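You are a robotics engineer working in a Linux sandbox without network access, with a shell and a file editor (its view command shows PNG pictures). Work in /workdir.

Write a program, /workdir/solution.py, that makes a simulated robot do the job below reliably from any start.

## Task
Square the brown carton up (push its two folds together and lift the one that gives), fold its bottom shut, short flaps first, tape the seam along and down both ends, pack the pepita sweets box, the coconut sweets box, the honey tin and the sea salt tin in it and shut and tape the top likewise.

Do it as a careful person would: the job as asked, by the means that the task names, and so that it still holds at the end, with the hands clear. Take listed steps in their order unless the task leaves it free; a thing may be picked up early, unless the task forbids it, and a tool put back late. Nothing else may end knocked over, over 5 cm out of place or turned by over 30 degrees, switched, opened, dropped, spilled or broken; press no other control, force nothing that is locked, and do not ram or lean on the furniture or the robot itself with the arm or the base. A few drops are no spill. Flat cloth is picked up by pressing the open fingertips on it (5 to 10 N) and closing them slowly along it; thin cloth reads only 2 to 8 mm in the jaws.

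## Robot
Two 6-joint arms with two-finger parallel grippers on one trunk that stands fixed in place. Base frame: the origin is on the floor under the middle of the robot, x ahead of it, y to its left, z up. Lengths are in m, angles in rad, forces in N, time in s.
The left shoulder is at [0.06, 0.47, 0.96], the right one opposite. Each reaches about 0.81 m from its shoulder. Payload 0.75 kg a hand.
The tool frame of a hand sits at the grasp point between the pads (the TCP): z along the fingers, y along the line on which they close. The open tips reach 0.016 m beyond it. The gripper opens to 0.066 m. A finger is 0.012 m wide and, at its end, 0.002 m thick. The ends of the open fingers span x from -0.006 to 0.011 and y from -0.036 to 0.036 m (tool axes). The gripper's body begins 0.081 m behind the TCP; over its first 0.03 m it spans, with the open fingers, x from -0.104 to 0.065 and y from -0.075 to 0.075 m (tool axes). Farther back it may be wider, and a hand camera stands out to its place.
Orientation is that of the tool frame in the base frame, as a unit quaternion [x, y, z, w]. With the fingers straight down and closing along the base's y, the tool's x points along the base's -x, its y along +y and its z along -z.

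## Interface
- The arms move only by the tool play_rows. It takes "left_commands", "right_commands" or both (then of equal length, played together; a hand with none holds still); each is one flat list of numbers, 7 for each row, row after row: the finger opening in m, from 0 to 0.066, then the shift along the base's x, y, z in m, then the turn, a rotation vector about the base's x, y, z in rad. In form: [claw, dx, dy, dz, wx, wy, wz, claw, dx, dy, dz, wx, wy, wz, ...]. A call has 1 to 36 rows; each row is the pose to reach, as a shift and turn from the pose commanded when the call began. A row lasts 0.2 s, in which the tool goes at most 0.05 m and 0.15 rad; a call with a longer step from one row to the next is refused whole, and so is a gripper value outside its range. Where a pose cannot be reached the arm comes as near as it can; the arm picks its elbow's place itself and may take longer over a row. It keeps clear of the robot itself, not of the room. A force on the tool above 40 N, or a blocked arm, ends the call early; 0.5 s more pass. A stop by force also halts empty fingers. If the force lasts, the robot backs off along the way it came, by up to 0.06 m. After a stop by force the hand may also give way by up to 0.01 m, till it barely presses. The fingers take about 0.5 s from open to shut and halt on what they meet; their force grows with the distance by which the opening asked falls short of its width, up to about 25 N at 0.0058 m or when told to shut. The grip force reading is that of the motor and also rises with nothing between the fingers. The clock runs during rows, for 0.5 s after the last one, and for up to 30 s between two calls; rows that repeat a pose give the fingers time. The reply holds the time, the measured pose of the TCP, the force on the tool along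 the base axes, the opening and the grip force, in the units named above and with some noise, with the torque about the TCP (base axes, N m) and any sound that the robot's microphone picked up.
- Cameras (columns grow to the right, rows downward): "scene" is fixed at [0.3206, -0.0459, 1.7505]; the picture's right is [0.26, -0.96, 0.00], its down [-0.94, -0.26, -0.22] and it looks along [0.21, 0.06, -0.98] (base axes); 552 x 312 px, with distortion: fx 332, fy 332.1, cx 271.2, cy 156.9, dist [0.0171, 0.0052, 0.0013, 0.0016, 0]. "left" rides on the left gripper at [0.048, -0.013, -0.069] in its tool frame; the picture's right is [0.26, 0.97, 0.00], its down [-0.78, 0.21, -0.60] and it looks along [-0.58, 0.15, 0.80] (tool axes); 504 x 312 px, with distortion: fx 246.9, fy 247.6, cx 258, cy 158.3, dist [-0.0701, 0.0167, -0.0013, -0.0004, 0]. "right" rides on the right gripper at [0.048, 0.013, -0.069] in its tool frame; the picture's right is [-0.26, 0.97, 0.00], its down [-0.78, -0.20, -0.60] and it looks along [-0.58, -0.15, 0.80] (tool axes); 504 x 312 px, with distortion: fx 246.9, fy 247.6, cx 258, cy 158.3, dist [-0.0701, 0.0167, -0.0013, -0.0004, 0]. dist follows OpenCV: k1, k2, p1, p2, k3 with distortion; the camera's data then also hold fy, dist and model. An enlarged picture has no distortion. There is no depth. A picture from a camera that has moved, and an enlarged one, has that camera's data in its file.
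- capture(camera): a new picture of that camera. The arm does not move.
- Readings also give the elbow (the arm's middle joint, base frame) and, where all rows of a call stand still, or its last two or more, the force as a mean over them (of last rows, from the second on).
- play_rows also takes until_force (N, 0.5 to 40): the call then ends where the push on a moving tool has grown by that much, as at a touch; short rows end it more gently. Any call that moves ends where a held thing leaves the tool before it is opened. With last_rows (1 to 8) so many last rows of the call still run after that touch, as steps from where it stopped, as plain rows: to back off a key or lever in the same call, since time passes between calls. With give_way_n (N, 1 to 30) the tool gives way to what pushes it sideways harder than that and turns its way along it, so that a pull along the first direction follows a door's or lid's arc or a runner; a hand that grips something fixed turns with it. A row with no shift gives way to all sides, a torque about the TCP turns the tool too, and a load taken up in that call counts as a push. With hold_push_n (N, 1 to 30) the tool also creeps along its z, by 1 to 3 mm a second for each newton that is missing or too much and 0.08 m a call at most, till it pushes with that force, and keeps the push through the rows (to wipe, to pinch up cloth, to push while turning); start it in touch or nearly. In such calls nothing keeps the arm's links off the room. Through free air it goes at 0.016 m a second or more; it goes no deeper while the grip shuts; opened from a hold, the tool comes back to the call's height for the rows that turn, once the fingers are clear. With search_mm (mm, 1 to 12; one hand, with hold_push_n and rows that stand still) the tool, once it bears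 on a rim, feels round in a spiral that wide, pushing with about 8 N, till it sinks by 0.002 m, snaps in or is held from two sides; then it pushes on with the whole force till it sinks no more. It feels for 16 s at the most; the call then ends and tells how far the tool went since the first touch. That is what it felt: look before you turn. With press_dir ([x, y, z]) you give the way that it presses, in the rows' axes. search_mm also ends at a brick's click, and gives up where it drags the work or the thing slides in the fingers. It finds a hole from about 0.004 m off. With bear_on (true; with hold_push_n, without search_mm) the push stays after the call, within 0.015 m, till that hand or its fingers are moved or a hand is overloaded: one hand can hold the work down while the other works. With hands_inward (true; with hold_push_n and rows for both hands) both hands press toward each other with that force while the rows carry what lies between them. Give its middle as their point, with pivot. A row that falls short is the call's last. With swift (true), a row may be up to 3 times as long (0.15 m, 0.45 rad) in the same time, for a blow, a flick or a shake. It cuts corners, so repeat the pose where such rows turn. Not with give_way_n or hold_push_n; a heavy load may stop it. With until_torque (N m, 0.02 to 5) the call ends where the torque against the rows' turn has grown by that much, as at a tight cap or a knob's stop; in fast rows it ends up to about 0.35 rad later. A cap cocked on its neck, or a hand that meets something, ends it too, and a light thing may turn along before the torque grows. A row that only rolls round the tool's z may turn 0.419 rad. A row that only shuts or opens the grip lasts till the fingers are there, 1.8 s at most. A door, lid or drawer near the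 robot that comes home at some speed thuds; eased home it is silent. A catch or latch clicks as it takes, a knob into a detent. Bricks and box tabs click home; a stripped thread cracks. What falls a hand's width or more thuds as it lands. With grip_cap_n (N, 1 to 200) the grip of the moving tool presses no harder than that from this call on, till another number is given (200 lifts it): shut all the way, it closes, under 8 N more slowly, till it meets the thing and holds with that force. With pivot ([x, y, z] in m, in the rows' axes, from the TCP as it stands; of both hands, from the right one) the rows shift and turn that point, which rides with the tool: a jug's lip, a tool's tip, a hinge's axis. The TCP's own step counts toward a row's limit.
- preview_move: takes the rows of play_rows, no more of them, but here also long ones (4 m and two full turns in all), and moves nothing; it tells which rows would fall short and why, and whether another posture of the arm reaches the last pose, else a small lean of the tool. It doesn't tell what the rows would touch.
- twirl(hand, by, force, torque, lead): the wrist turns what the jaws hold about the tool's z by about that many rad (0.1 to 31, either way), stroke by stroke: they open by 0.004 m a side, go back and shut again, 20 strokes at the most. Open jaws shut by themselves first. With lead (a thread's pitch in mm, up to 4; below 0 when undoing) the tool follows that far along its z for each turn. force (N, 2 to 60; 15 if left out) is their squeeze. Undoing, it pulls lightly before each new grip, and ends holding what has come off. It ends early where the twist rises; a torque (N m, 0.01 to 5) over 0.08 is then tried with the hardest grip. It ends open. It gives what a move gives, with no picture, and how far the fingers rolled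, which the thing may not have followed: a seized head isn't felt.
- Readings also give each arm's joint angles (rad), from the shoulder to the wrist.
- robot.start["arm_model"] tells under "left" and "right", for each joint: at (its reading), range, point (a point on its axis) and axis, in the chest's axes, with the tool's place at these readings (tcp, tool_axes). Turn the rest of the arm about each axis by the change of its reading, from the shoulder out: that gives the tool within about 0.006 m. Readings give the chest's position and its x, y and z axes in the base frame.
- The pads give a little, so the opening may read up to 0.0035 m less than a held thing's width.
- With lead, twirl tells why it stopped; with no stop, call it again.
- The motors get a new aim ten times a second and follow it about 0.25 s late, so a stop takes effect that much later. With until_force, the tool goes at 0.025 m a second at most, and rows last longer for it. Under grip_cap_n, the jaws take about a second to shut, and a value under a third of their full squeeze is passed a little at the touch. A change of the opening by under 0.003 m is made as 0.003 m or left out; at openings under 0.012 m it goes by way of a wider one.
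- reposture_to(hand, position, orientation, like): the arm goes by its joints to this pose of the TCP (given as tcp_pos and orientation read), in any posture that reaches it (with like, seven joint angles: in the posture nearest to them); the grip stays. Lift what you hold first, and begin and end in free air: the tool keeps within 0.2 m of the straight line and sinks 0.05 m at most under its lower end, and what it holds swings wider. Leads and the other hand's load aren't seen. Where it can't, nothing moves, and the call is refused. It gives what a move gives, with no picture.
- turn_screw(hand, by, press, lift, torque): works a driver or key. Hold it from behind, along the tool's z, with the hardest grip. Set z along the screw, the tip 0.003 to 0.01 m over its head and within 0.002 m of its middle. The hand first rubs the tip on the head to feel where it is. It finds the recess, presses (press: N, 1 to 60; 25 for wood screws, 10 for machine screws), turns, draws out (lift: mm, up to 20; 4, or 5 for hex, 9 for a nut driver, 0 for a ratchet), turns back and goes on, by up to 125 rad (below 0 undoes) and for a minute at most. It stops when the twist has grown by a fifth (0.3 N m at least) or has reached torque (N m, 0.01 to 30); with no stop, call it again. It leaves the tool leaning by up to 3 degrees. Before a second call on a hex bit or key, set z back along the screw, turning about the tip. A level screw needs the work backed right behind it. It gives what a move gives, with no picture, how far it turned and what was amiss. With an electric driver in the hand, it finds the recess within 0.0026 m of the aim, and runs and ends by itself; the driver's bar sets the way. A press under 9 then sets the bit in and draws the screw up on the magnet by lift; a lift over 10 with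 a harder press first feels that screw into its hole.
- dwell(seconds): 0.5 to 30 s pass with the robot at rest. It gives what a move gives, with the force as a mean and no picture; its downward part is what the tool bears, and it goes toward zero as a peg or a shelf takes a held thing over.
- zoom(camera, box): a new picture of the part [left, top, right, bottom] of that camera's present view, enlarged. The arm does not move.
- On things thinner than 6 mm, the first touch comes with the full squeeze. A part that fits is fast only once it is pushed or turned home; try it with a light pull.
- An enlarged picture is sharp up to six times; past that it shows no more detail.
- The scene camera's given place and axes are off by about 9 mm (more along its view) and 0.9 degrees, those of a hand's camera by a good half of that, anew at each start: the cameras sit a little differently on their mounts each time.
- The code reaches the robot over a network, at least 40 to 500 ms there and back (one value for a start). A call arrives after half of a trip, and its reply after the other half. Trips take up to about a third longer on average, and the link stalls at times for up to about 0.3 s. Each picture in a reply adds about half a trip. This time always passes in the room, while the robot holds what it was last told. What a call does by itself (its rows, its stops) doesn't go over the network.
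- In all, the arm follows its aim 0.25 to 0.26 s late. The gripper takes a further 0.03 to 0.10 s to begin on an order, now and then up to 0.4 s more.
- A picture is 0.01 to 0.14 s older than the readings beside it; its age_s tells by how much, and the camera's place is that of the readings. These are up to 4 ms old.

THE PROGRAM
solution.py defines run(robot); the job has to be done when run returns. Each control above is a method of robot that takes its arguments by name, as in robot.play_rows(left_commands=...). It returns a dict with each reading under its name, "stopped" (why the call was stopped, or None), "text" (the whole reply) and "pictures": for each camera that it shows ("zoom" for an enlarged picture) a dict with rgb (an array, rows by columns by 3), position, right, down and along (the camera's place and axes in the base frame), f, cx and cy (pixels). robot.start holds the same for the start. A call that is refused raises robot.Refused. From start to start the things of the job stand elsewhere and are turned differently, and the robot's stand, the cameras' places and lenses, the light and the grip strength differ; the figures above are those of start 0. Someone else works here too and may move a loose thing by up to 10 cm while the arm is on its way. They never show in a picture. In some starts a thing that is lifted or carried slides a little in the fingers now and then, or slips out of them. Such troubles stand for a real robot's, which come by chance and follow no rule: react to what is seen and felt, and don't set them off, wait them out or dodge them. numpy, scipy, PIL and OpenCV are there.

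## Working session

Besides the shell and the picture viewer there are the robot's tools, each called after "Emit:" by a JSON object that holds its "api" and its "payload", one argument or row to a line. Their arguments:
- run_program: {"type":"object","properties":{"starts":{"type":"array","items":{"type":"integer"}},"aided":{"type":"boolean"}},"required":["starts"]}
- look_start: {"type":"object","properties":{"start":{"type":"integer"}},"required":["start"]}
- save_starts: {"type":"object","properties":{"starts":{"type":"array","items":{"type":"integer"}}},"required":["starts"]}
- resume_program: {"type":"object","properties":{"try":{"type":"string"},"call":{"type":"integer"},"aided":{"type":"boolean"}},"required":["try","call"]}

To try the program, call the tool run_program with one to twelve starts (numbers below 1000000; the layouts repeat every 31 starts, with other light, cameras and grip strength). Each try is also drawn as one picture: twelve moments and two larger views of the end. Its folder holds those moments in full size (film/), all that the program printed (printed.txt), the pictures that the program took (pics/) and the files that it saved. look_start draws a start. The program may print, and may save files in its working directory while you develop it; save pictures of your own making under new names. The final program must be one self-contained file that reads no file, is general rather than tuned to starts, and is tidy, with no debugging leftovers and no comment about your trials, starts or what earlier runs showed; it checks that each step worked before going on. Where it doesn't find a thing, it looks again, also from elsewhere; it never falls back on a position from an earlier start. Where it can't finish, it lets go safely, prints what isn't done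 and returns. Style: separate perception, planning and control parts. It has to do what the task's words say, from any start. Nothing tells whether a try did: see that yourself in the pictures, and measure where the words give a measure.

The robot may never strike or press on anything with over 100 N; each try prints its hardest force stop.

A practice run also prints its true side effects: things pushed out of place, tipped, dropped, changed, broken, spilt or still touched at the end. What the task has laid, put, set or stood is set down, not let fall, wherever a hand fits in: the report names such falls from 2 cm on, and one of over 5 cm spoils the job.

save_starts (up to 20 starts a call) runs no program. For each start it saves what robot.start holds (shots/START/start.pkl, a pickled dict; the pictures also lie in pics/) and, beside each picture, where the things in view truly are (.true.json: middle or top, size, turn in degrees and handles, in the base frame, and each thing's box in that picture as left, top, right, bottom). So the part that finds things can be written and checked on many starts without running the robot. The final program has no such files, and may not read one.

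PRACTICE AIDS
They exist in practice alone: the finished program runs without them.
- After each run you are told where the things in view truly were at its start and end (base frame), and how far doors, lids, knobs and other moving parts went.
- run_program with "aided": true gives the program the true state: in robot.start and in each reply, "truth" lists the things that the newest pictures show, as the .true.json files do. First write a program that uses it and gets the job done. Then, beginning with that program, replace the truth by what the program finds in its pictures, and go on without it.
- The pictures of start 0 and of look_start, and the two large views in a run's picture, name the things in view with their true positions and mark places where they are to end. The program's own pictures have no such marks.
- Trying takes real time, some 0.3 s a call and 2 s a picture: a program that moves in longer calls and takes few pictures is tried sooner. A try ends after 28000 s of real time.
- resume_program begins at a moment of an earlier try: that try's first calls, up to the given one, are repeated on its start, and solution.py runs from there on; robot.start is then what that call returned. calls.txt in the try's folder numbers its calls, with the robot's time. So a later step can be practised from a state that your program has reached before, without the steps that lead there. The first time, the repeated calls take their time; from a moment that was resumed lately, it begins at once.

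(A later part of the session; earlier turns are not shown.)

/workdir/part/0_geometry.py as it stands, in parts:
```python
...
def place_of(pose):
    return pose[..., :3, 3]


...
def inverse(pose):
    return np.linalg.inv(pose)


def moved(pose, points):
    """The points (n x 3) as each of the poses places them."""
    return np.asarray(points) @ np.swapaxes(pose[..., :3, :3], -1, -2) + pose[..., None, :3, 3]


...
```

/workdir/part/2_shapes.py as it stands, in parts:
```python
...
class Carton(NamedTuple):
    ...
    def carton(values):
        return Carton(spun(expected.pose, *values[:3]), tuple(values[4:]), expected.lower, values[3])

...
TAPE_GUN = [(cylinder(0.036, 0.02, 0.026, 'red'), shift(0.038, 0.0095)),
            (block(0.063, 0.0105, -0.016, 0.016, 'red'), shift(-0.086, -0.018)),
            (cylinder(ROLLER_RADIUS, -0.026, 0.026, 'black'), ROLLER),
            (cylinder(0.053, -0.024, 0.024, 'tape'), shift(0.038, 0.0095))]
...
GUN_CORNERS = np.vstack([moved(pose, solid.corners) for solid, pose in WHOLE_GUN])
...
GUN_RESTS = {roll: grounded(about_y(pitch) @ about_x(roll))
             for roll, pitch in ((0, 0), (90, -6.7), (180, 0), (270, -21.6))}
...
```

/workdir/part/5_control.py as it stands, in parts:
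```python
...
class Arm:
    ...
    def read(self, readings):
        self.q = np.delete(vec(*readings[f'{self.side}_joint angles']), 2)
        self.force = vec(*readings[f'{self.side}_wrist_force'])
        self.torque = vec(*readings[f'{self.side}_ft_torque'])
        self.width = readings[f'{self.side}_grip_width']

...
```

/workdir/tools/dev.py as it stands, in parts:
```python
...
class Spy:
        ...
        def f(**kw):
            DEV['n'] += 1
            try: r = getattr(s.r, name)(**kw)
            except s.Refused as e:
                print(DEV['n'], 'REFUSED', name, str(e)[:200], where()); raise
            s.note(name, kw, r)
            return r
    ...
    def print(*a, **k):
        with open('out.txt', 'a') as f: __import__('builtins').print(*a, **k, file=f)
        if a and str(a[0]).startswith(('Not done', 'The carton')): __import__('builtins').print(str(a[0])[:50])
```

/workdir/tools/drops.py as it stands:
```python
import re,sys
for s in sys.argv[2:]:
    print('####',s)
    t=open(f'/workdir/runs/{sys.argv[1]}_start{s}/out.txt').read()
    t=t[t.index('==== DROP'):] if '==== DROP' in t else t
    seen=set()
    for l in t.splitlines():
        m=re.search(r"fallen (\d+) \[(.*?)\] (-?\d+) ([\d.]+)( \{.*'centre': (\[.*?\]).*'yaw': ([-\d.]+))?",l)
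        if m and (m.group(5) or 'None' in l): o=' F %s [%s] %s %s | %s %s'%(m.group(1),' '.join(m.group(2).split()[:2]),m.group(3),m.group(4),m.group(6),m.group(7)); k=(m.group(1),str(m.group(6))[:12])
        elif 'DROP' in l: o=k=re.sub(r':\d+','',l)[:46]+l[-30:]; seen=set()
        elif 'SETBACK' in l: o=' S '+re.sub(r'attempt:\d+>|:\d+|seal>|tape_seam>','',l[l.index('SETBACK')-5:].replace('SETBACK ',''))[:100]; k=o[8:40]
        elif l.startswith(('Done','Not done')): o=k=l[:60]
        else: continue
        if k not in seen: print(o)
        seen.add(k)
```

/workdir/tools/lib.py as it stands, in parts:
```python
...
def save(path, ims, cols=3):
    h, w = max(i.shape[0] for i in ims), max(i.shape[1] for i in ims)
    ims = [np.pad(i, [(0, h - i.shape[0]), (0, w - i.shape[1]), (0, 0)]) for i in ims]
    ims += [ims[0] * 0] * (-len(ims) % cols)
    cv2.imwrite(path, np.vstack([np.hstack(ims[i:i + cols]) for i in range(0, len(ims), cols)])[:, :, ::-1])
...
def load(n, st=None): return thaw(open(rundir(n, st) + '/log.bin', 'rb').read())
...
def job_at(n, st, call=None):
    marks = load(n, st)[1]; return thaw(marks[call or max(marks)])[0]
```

View /tmp/v.png

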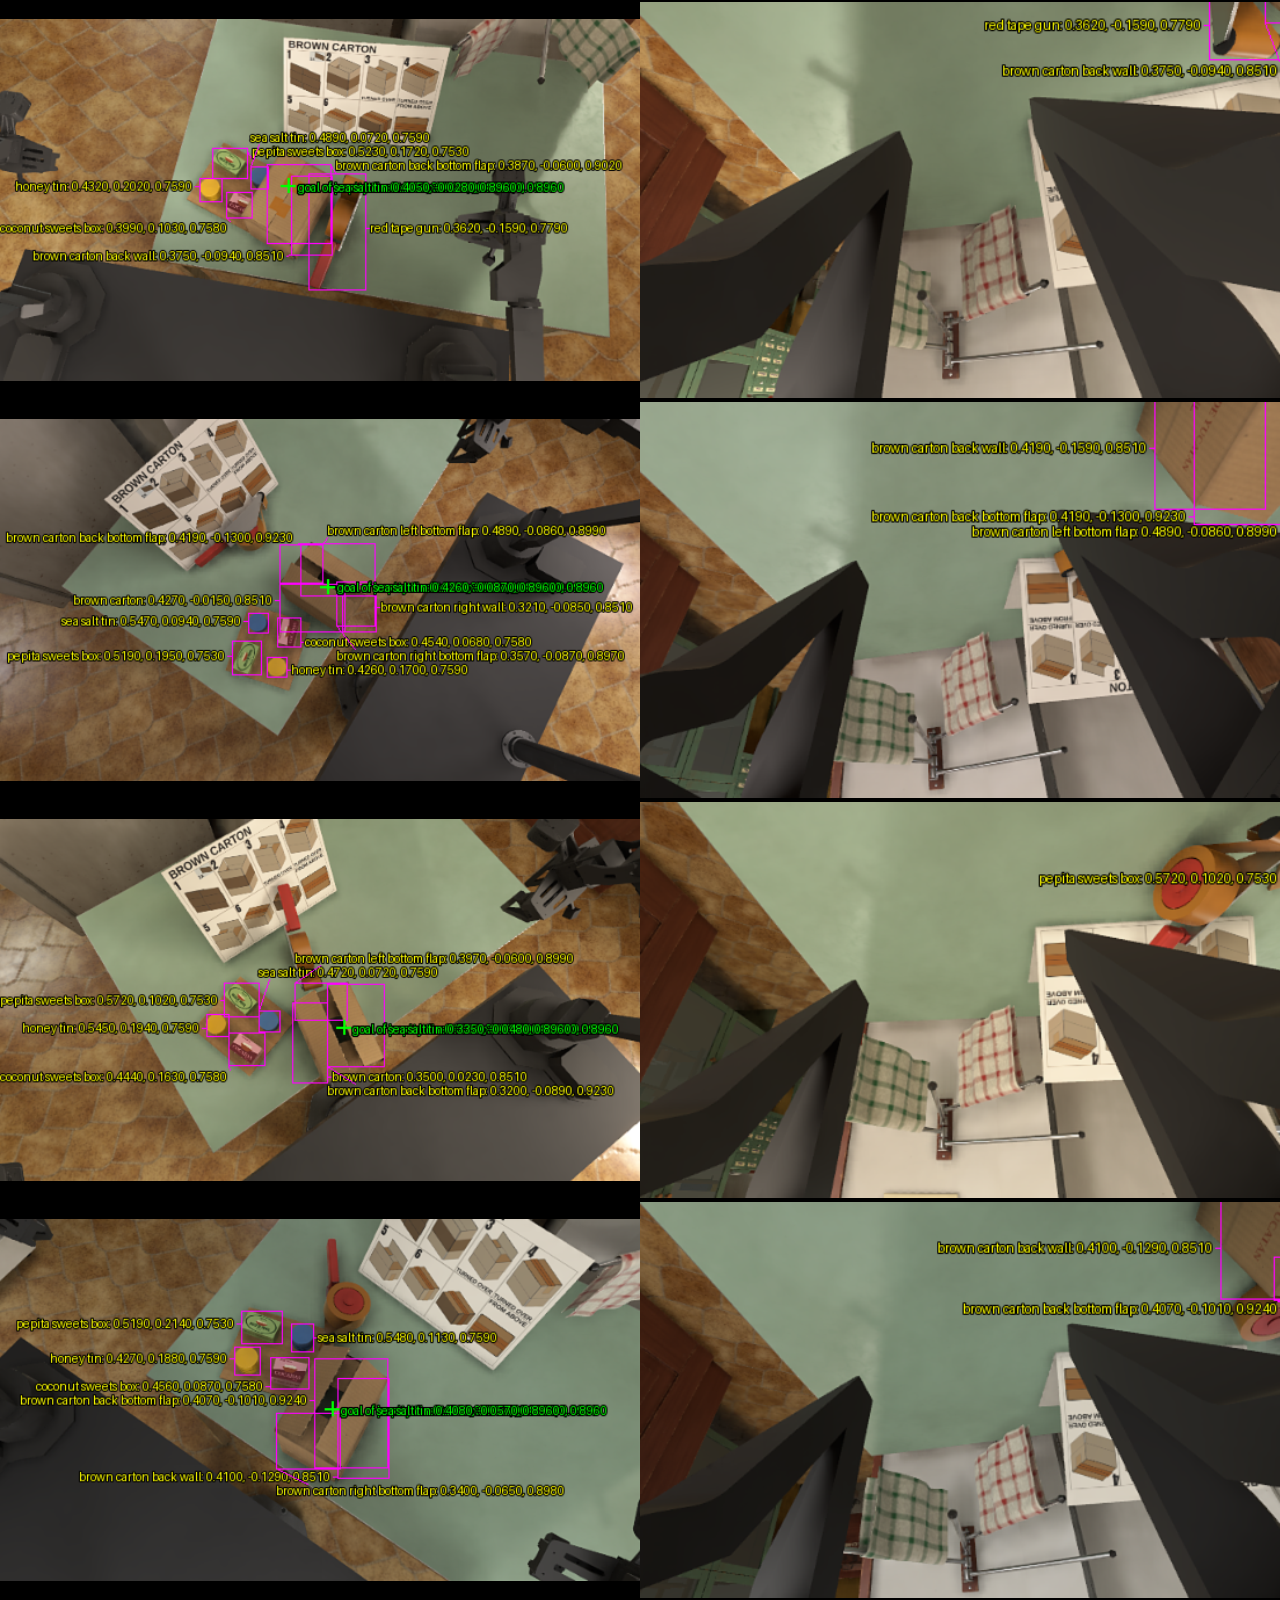

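```bash
cd /workdir; sed -i "s/l\[l.index('SETBACK')-5:\]/l[max(0,l.index('SETBACK')-5):]/" tools/drops.py; python3 tools/drops.py 093 22 23; cat > /tmp/w.py <<'E'
exec(open('/workdir/tools/lib.py').read())
log,marks=load(93,20)
for e in log:
    if 327<=e['n']<=336 and 'right_tcp_pos' in e: print(e['n'],e['where'][-50:],e['right_tcp_pos'],e['right_wrist_force'],place_of(e['arms']['right'][0]))
for r,rest in GUN_RESTS.items():
    c=moved(rest@TAPE_GUN[3][1],TAPE_GUN[3][0].corners); print(r,c[:,2].max()+0.029,moved(rest,GUN_CORNERS)[:,2].max()+0.029)
for st in (20,21,22,23):
    j=job_at(93,st); b=j.planner.boxes['leaflet'][0]; print(st,place_of(j.carton.pose),j.carton.upper,'front',j.lookout.table_front,'leaflet foot',moved(inverse(b[0]),[-b[1],b[1]*[-1,1,-1]]))
E
python3 /tmp/w.py; python3 - <<'E'
from PIL import Image
import glob
ims=[]
for s,lo in ((20,0),(22,0),(22,3),(23,0)):
    import re
    fs=sorted(glob.glob(f'/workdir/runs/093_start{s}/pics/*.png'),key=lambda f:int(f.split('/')[-1].split('_')[0]))
    fs=fs[-8-4*lo:][:4] if lo else fs[-4:]
    ims+=[Image.open(f).resize((440,260)) for f in fs]
W=Image.new('RGB',(1760,1040))
for i,im in enumerate(ims): W.paste(im,(i%4*440,i//4*260))
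W.save('/tmp/v.png')
E
```

```text
#### 22
==== DROP 7 350 t 572.4 [ 0.545 -0.067  1.036]lay_tape:2470>line_up>fly>move
 S 351 dropped seal>tape_seam>use_gun>lay_tape>line_up>fly>move
 F 270 [0.627 -0.119] 160 0.61 | [0.617, -0.123, 0.8] 161.0
 S 366 no room or reach to take the tape gun by its handle seal>tape_seam>find_gun>fetch_gun>righting_g
 S 366 no room or reach to get at the tape gun seal>tape_seam>find_gun>fetch_gun>drawing_gun>easiest
 S 448 the tape gun cannot be set right seal>tape_seam>find_gun
 S 452 the strip of tape is not whole seal>tape_seam
 F 0 [1.019 -0.823] -30 0.00 | [0.617, -0.123, 0.8] 161.0
 F 90 [0.554 -0.094] -20 0.70 | [0.617, -0.123, 0.8] 161.0
Not done: shut and tape its bottom; put the tape gun back
#### 23
==== DROP 9 361 t 543.7 [ 0.497 -0.058  1.084]lay_tape:2472>line_up>fly>move
 S 362 dropped seal>tape_seam>use_gun>lay_tape>line_up>fly>move
 F 0 [0.707 0.099] -143 0.71 | [0.535, -0.077, 1.047] 15.0
 S 375 no room or reach to take the tape gun by its handle seal>tape_seam>find_gun>fetch_gun>righting_g
 S 375 no room or reach to get at the tape gun seal>tape_seam>find_gun>fetch_gun>drawing_gun>easiest
 F 0 [0.707 0.1] -143 0.71 | [0.702, 0.101, 0.762] -143.0
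 S 457 the tape gun cannot be set right seal>tape_seam>find_gun
 S 461 the strip of tape is not whole seal>tape_seam
Not done: shut and tape its bottom; put the tape gun back
328 3>fetch_gun:2214>drag:2167>approach:2145>go>travel [0.3922, -0.1719, 0.9524] [-0.8, -2.1, 0.4] [ 0.402  -0.1721  0.9391]
331 m:2420>find_gun:2203>fetch_gun:2214>drag:2169>move [0.3975, -0.1715, 0.9058] [1.2, 0.0, 2.0] [ 0.402  -0.1721  0.8891]
332 m:2420>find_gun:2203>fetch_gun:2214>drag:2170>move [0.3942, -0.1745, 0.897] [-0.3, 0.4, 1.1] [ 0.402  -0.1721  0.8891]
333 m:2420>find_gun:2203>fetch_gun:2214>drag:2171>move [0.4003, -0.2729, 0.8992] [1.5, -0.2, -0.5] [ 0.407  -0.272   0.8891]
334 m:2420>find_gun:2203>fetch_gun:2214>drag:2172>move [0.4021, -0.2716, 0.9561] [-0.8, 0.2, -0.8] [ 0.407  -0.272   0.9391]
335 :2198>find_fallen_gun>views_of>hand_view>go>travel [0.3682, -0.4724, 1.1298] [-0.2, 0.1, -2.1] [ 0.3644 -0.4666  1.1122]
336 0>find_gun:2198>find_fallen_gun>views_of>hand_view [0.3677, -0.4724, 1.1307] [0.4, 0.4, -1.2] [ 0.3644 -0.4666  1.1122]
0 0.053000000000000005 0.05500000000000001
90 0.11240650912327968 0.11240650912327968
180 0.05000000000000002 0.055000000000000014
270 0.10589244269506279 0.15888872652804734
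20 [ 0.4234 -0.0983  0.8507] (np.float64(89.52682083480943), np.float64(88.73788329393736), np.float64(88.19690875847752), np.float64(88.62961598902372)) front 0.22500000000000006 leaflet foot [[ 0.6566 -0.4088  0.7325]
 [ 0.6566  0.0641  0.7325]]
21 [ 0.433  -0.0967  0.8483] (np.float64(89.58665433669489), np.float64(86.73128164132459), np.float64(85.87029648283082), np.float64(88.40019441193911)) front 0.3250000000000002 leaflet foot [[ 0.7419 -0.3731  0.7304]
 [ 0.7419  0.0941  0.7304]]
22 [ 0.417  -0.0883  0.8491] (np.float64(89.7317873029492), np.float64(86.10140079720178), np.float64(91.77751419585492), np.float64(88.29690782708587)) front 0.28000000000000014 leaflet foot [[ 0.692  -0.3467  0.7311]
 [ 0.692   0.1228  0.7311]]
23 [ 0.4191 -0.0746  0.8514] (np.float64(89.45449533868752), np.float64(91.24899200113319), np.float64(85.77822932343689), np.float64(89.02288897789121)) front 0.27500000000000013 leaflet foot [[ 0.6912 -0.3422  0.7334]
 [ 0.6912  0.1265  0.7334]]
```

View /tmp/v.png

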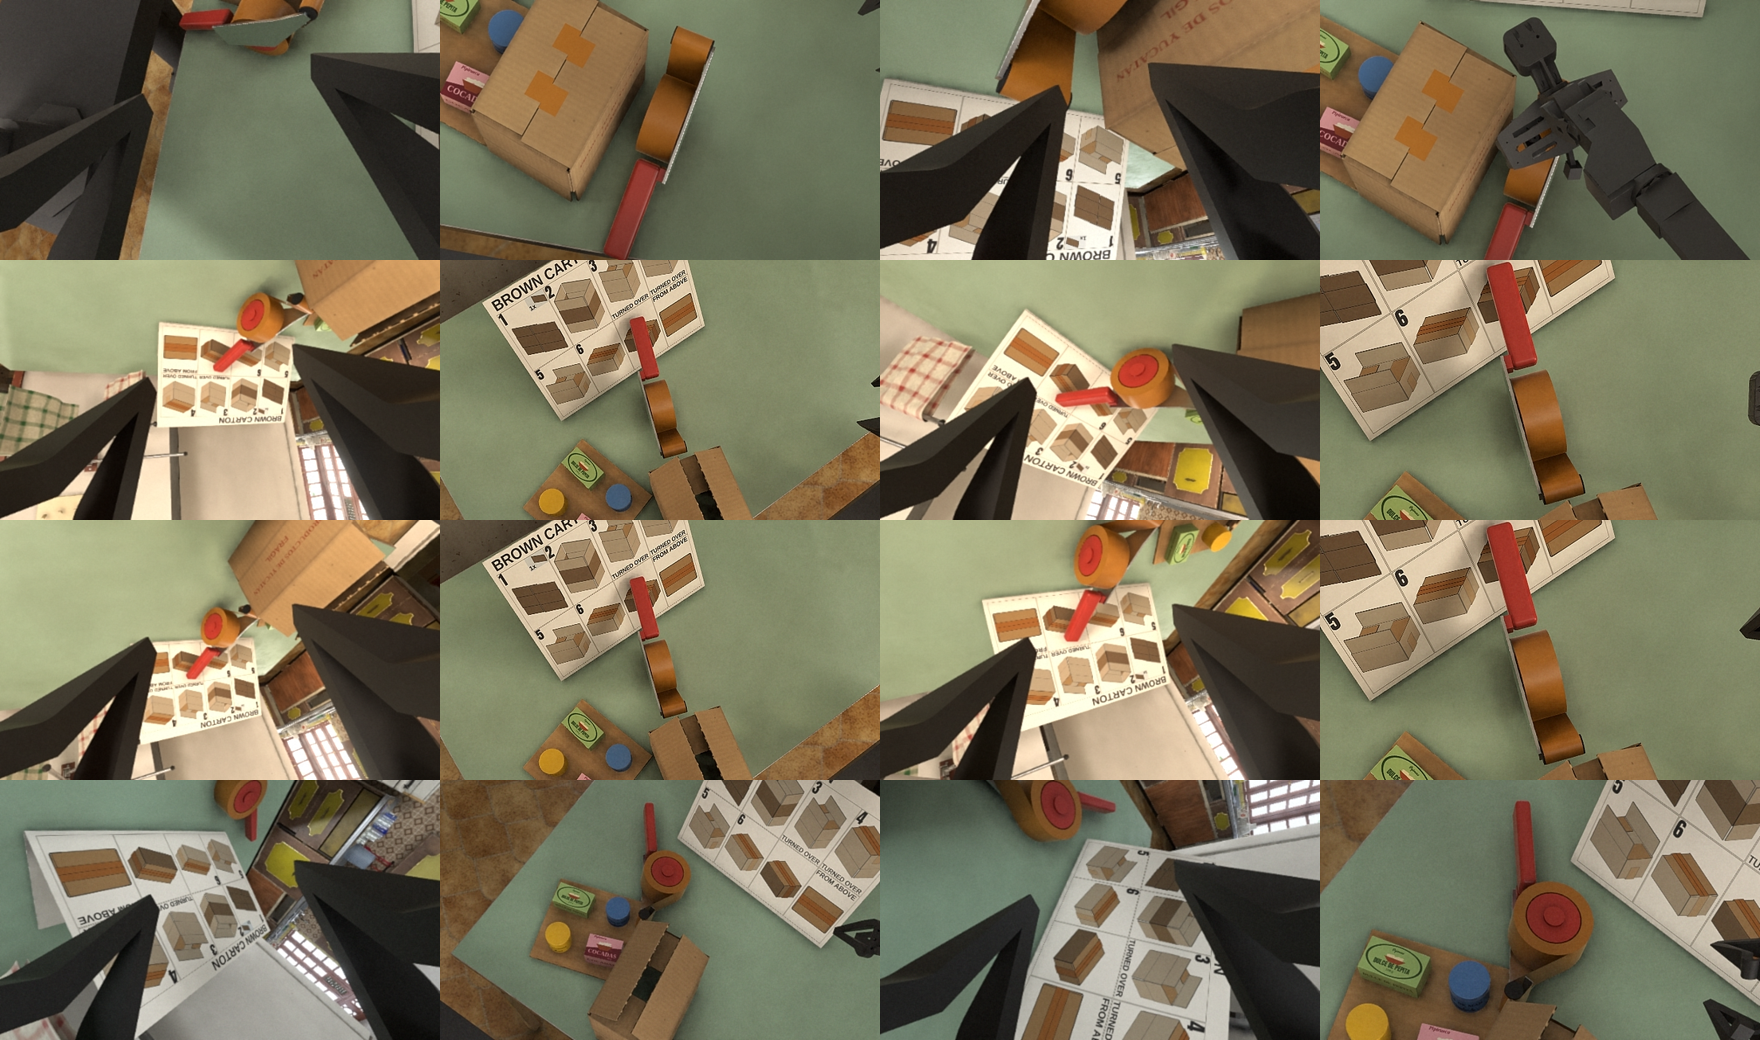

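```bash
cd /workdir && wc -l part/*.py && cat part/4z_plans.py
```

```text
   193 part/0_geometry.py
   228 part/1_perception.py
   411 part/2_shapes.py
   168 part/3_planning.py
   335 part/4_strokes.py
   251 part/4z_plans.py
   305 part/5_control.py
   207 part/6_lookout.py
   532 part/7_job.py
  2630 total
HULL = np.array(list(itertools.product(np.linspace(-0.105, 0.105, 7), np.linspace(-0.075, 0.075, 5),
                                       (-ON_FLAPS, -ON_BOTTOM, 0.03, ON_FLAPS))))


def by_nearness(poses, start):
    """Upright poses, ordered by how little they are shifted and turned from the start."""
    return sorted(poses, key=lambda pose: length(place_of(pose - start)[:2])
                  + 0.002 * abs(wrapped(yaw_of(pose) - yaw_of(start))))


def grid(xs, ys, z, yaws):
    return [upright(x, y, z, yaw) for x, y, yaw in itertools.product(xs, ys, yaws)]


class Plans:
    """Chooses, among the ways to do a piece of work, one that suits this room."""

    def __init__(self, planner, table_z, table_front):
        self.planner, self.table_z, self.table_front = planner, table_z, table_front

    def ease(self, side, path, opening=0.0, touching=('carton',), carried=()):
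        return self.planner.rated(side, path, opening, touching, carried)[0]

    def room(self, poses, overhang=0.0):
        """The ease with which the carton fits on the table in these poses."""
        points = moved(poses, HULL)
        low = points[..., 2] < self.table_z + 0.02
        return min(self.planner.distances(points, ('table', 'carton')).min() / 0.025,
                   (points[low][:, 0].min(initial=9) - self.table_front + overhang + 0.015) / 0.02)

    def retreat(self, side, pose, opening):
        """The pose to which a hand best goes straight to get clear of whatever it is at."""
        def gain(end):
            path = np.linspace(pose, end, 8)
            q = self.planner.arms[side].kinematics.postures(path)[0]
            gaps = self.planner.clearance(side, q, opening, other_arm=True) if (q[1:, 2] > JOINT_LOW[2]).all() else -1
            return np.minimum(gaps, 0.03).mean() - 0.02 * length(place_of(end - pose))

        return max((raised(backed(pose, back), up) for back in (0, 0.03, 0.07) for up in (0, 0.03, 0.07, 0.15)), key=gain)

    def stroke_ease(self, stroke, path):
        return self.ease(stroke.side, path, stroke.opening, ('carton', 'tape gun')[:1 + bool(stroke.carried)],
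                         stroke.carried)

    def stroke(self, name, pose):
        return easiest(STROKES[name].paths, lambda path: self.stroke_ease(STROKES[name], pose @ path), name)

    def work_ease(self, pose, late=False):
        """The ease of shutting and taping the carton in this pose, and of turning it over if it stands on its flaps.

        Late in the work, when its short flaps are folded, it may overhang the table but must leave reach to spare.
        """
        on_flaps = pose[2, 3] - self.table_z > 0.1
        strokes = [(stroke, spun(pose, 0.008 * late, 0, 0) if stroke.carried else pose)
                   for name, stroke in (STROKES if on_flaps else SEALING).items() if not (late and name in SHORT_FOLDS)]
        return least(itertools.chain([self.room(pose, 0.02 * (late or not on_flaps))], (
            most(self.stroke_ease(stroke, place @ path) for path in stroke.paths) for stroke, place in strokes)))

    def work_pose(self, height, late=False):
        poses = grid(np.arange(0.38, 0.58, 0.015), np.arange(-0.22, -0.03, 0.02), self.table_z + height,
                     range(-24, 10, 3))
        return easiest(by_nearness(poses, upright(0.44, -0.1, 0, -4)), lambda pose: self.work_ease(pose, late),
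                       'work on the carton')

    def stand_up_paths(self, lying, standing, twists=(0,)):
        """The right hand's paths to stand the carton up. A twisted pinch first turns the carton as it lies."""
        for twist in twists:
            edge = place_of(lying.pose @ pinch(lying, NEAR, 0, 0.012, 0, 0))
            poses = standing_up(at(edge) @ about_z(twist) @ at(-edge) @ lying.pose, standing)
            if self.room(poses[1:], 0.05) > 0.2:
                for roll, (lean, along) in itertools.product((0, 180), PINCH_LEANS):
                    yield poses @ pinch(lying, NEAR, along, 0.022, lean, roll)

    def stand_up(self, lying, standing):
        return easiest(self.stand_up_paths(lying, standing, (0, -8, -15, 8)), lambda path: 1.5 * self.pinch_ease(path),
                       'stand the carton up')

    def pinch_ease(self, path):
        return self.ease('right', joined(backed(path[0], 0.045), path), 0.04)

    def fold_ease(self, side, path):
        return min(self.ease(side, path) / 0.45, 1)

    def dragging_flat(self, flat):
        """The right hand's path to bring the flat carton where both hands get at its folds, or None if they do."""
        def ease(pose):
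            corners = moved(pose @ FLAT_CARTON[0][1], FLAT_CARTON[0][0].edges[:, 0])
            return least(itertools.chain(
                [(moved(pose, [(0, -0.17, 0)])[0, 0] - self.table_front - 0.07) / 0.01,
                 1 if pose is flat else self.planner.distances(corners, ('table', 'carton')).min() / 0.02],
                (most(self.fold_ease(side, opening_up(side, hold, pose)) for hold in FOLD_HOLDS) for side in SIDES)))

        steps = np.arange(-0.12, 0.121, 0.02)
        pose = easiest([flat] + by_nearness(np.array(grid(steps, steps, 0, [0])) @ flat, flat), ease, 'open the carton')
        if pose is not flat:
            return easiest([slid(flat, pose) @ pressing_flat(lean) for lean in (0, 10, 20)],
                           lambda path: self.ease('right', hovering(path), OPEN), 'move the flat carton')
        return None

    def squaring(self, flat, standing):
        """Where to slide the opened carton so that it can be stood up, and each hand's hold in its fold."""
        holds = {side: [(hold, later) for hold in FOLD_HOLDS if self.fold_ease(side, opening_up(side, hold, flat)) > 0.2
                        for later in (hold, (52, 18, hold[2]), (54, 30, hold[2]))] for side in SIDES}

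        def eases(bed):
            yield self.room(standing_up(bed @ LYING, standing), 0.04)
            yield 2 * most(map(self.pinch_ease, self.stand_up_paths(Carton(bed @ LYING), standing)))
            for side in SIDES:
                yield most(self.fold_ease(side, squaring(side, hold, flat, bed)) for hold in holds[side])

        beds = grid(np.arange(0.4, 0.57, 0.02), np.arange(-0.24, -0.05, 0.03), self.table_z, (-24, -12, 0, 12))
        bed = easiest([flat] + by_nearness(np.array(beds) @ shift(y=0.1), flat), lambda bed: least(eases(bed)),
                      'square the carton up')
        return bed, {side: easiest(holds[side], lambda hold: self.fold_ease(side, squaring(side, hold, flat, bed)),
                                   'hold the folds') for side in SIDES}

    def shifting(self, carton, end):
        """The right hand's path as it slides the standing carton by one of its flaps."""
        return easiest([slid(carton.pose, end) @ pinch(carton, flap, 0, 0.04 - 0.0006 * abs(lean), lean, roll)
                        for lean in (0, 18, -18, 30, -30) for flap in (RIGHT, NEAR) for roll in (0, 180)],
                       self.pinch_ease, 'shift the carton')

    def gun_room(self, poses):
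        return min(self.planner.distances(moved(poses, GUN_CORNERS), ('table', 'tape gun')).min() / 0.03,
                   (poses[..., 0, 3].min() - self.table_front - 0.03) / 0.02)

    def gun_aside(self, gun):
        """A place for the tape gun that leaves more room for the work."""
        def ease(spot):
            return min(self.gun_room(spot), self.ease('right', slid(gun, spot) @ ON_HANDLE, 0.05, ['tape gun']))

        spots = [spun(gun, dx, dy, 0) for dy in (-0.11, -0.08, -0.05) for dx in (0, -0.04, 0.04)]
        return easiest(spots, ease, 'move the tape gun')

    def hoisting_spot(self, gun, carton_pose):
        """Where to slide the tape gun so that it can be hoisted and carried through the whole stroke."""
        def eases(spot):
            there, back = carrying_gun(spot, carton_pose)
            yield self.gun_room(slid(gun, spot, 4)[1:])
            yield self.ease('right', joined(slid(gun, spot), hoisting(spot)) @ ON_HANDLE, 0.03, ['tape gun'])
            yield 2 * self.ease('right', there, 0.03, ['tape gun'], CARRIED_GUN)
            yield 2 * self.ease('right', back, 0.03, ['tape gun'], CARRIED_GUN)
            yield 4 * self.ease('right', joined(hoisting(spot) @ ON_HANDLE, there, carton_pose @ taping(), back),
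                                0.03, ['tape gun', 'carton'])

        spots = grid(np.arange(0.34, 0.59, 0.04), np.arange(-0.68, -0.35, 0.04), gun[2, 3], (-30, -15, 0, 15))
        return easiest([gun] + by_nearness(spots, gun), lambda spot: least(eases(spot)), 'take up the tape gun')

    def righting_gun(self, gun, roll, place):
        """The spot near its place to which a fallen tape gun is slid by its handle, and the right hand's path.

        A gun that is tipped rolls back until its handle touches down, for which that has to be over the table.
        """
        x = max(place[0, 3], self.table_front + 0.25 * bool(roll))
        spots = grid(x + vec(0, -0.03, 0.03), place[1, 3] + vec(0, 0.04, -0.04, 0.08), gun[2, 3], (0, -15, 15))
        return easiest(((spot, righting(gun, roll, spot, tip, aimed(0, pitch, turn))) for spot in spots
                        if self.gun_room(slid(gun, spot)[3:] @ GUN_RESTS[roll]) > 0
                        for tip in TIPPING[roll] for pitch in (90, 70, 110, 50) for turn in (0, 180)),
                       lambda way: 2 * self.ease('right', joined(backed(way[1][0], 0.06), way[1]), 0.04, ['tape gun']),
                       'take the tape gun by its handle')

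    def drawing_gun(self, gun, roll, place):
        """The right hand's path as it presses on a fallen tape gun and draws it toward its place."""
        resting = gun @ GUN_RESTS[roll]
        top = np.r_[place_of(resting @ TAPE_GUN[0][1])[:2], moved(resting, GUN_CORNERS)[:, 2].max()]
        outward, onward = (math.degrees(math.atan2(way[1], way[0])) for way in (
            top - place_of(self.planner.arms['right'].kinematics.mount), place_of(place - gun)))
        steps = [at(0.1 * about_z(onward + aside)[:3, 0]) for aside in (0, 30, -30, 60, -60)]
        return easiest([joined(np.eye(4), step) @ at(top) @ aimed(outward, pitch) for step in steps
                        if self.gun_room(step @ resting) > 0 for pitch in range(70, 10, -10)],
                       lambda path: 2 * self.ease('right', hovering(path), 0.035, ['tape gun']), 'get at the tape gun')

    def tape_legs(self, carton_pose):
        def ease(flatter):
            return 4 * self.stroke_ease(STROKES['tape the seam'], carton_pose @ taping(flatter))

        return tape_legs(easiest((10, 7, 4, 0), ease, 'tape the seam'))

    def turning(self, start):
        """Where the carton is set down once it is turned over, and each hand's path in two parts."""
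        def paths(name, end):
            side = STROKES[name].side
            return [(start @ path, turning_over(side, path, start, end, sense))
                    for path in STROKES[name].paths for sense in (1, -1)[:1 + (side == 'right')]]

        def ease(name, parts):
            return self.stroke_ease(STROKES[name], joined(*parts))

        names, steps = ('bear the carton', 'turn the carton'), np.arange(-0.06, 0.061, 0.02)
        below = raised(start, ON_BOTTOM - ON_FLAPS)
        end = easiest(by_nearness(np.array(grid(steps, steps, 0, [0])) @ below, below), lambda end: least(itertools.chain(
            [self.room(end, 0.01)], (1.5 * most(ease(name, parts) for parts in paths(name, end)) for name in names))),
            'turn the carton over')
        return end, {STROKES[name].side: easiest(paths(name, end), lambda parts: ease(name, parts), name)
                     for name in names}

    def packing_pose(self):
        """A place for the open carton, so far to the right that the goods can be handed over beside it."""
        poses = grid(np.arange(0.42, 0.57, 0.02), np.arange(-0.34, -0.21, 0.02), self.table_z + ON_BOTTOM, (6, 15))
        return easiest(by_nearness(poses, upright(0.47, -0.3, 0, 12)), lambda pose: least(itertools.chain(
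            [self.room(pose)], (self.ease('right', pose @ slot.path, OPEN) for slot in SLOTS.values()))),
            'pack the carton')

    def packing_ease(self, name, path):
        return min(self.ease('right', joined(backed(path[0], 0.06), path), OPEN, [*GOODS, 'carton']),
                   self.ease('right', joined(backed(path[0], 0.06), path[:2]), OPEN, [name]))

    def packings(self, name, pose, carton_pose):
        return [packing(name, same, carton_pose) for same in alike(name, pose)]

    def within_reach(self, name, pose, carton_pose):
        """The ease with which the right hand packs one of the goods from this pose."""
        return most(self.packing_ease(name, path) for path in self.packings(name, pose, carton_pose))

    def pack(self, name, pose, carton_pose):
        return easiest(self.packings(name, pose, carton_pose), lambda path: self.packing_ease(name, path),
                       f'pack the {name}')

    def handing_ease(self, name, path):
        return self.ease('left', joined(backed(path[0], 0.06), path, backed(path[-1], 0.06)), OPEN, [name])

    def grips(self, name, pose):
        """The ways for the left hand to take one of the goods: each a pose that looks the same, and a hold."""
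        return [(same, hold) for hold in holds_on(name) for same in alike(name, pose)
                if self.handing_ease(name, hovering([same @ hold], 0.065)[::-1]) > 0.3]

    def dragging_box(self, name, pose):
        """The left hand's path to draw a box nearer that is too far off to be grasped."""
        outward = place_of(pose - self.planner.arms['left'].kinematics.mount)
        pose = max(alike(name, pose), key=lambda same: same[:3, 1] @ outward)
        return easiest([slid(pose, pose @ shift(y=-0.09)) @ pressing_box(name, pitch) for pitch in range(60, 20, -6)],
                       lambda path: self.ease('left', hovering(path), 0.035, [name]), f'get at the {name}')

    def handing_over(self, name, pose, carton_pose):
        """The left hand's path as it sets one of the goods down where the right hand gets at it."""
        def paths(spot):
            outline = moved(spot, GOODS[name].edges[:, 0])
            if (self.planner.distances(outline, ('table', name)).min() > 0.012
                    and self.within_reach(name, spot, carton_pose) > 0.5):
                ends = [spot] if name.endswith('box') else []
                for (same, hold), turn in itertools.product(grips, (0, 180) if ends else (0, 20, -20)):
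                    end = (spot if ends else at(place_of(spot - same)) @ same) @ about_z(turn)
                    yield lifted_across(same, end) @ hold

        grips = self.grips(name, pose)
        spots = grid(np.arange(max(0.33, self.table_front + 0.05), 0.56, 0.03), np.arange(-0.12, 0.08, 0.02),
                     self.table_z, (-20, 0, 20, 40) if name.endswith('box') else [0])
        return easiest((path for spot in by_nearness(spots, upright(0.38, -0.02, 0, 5)) for path in paths(spot)),
                       lambda path: 1.5 * self.handing_ease(name, path), f'hand the {name} over')
```

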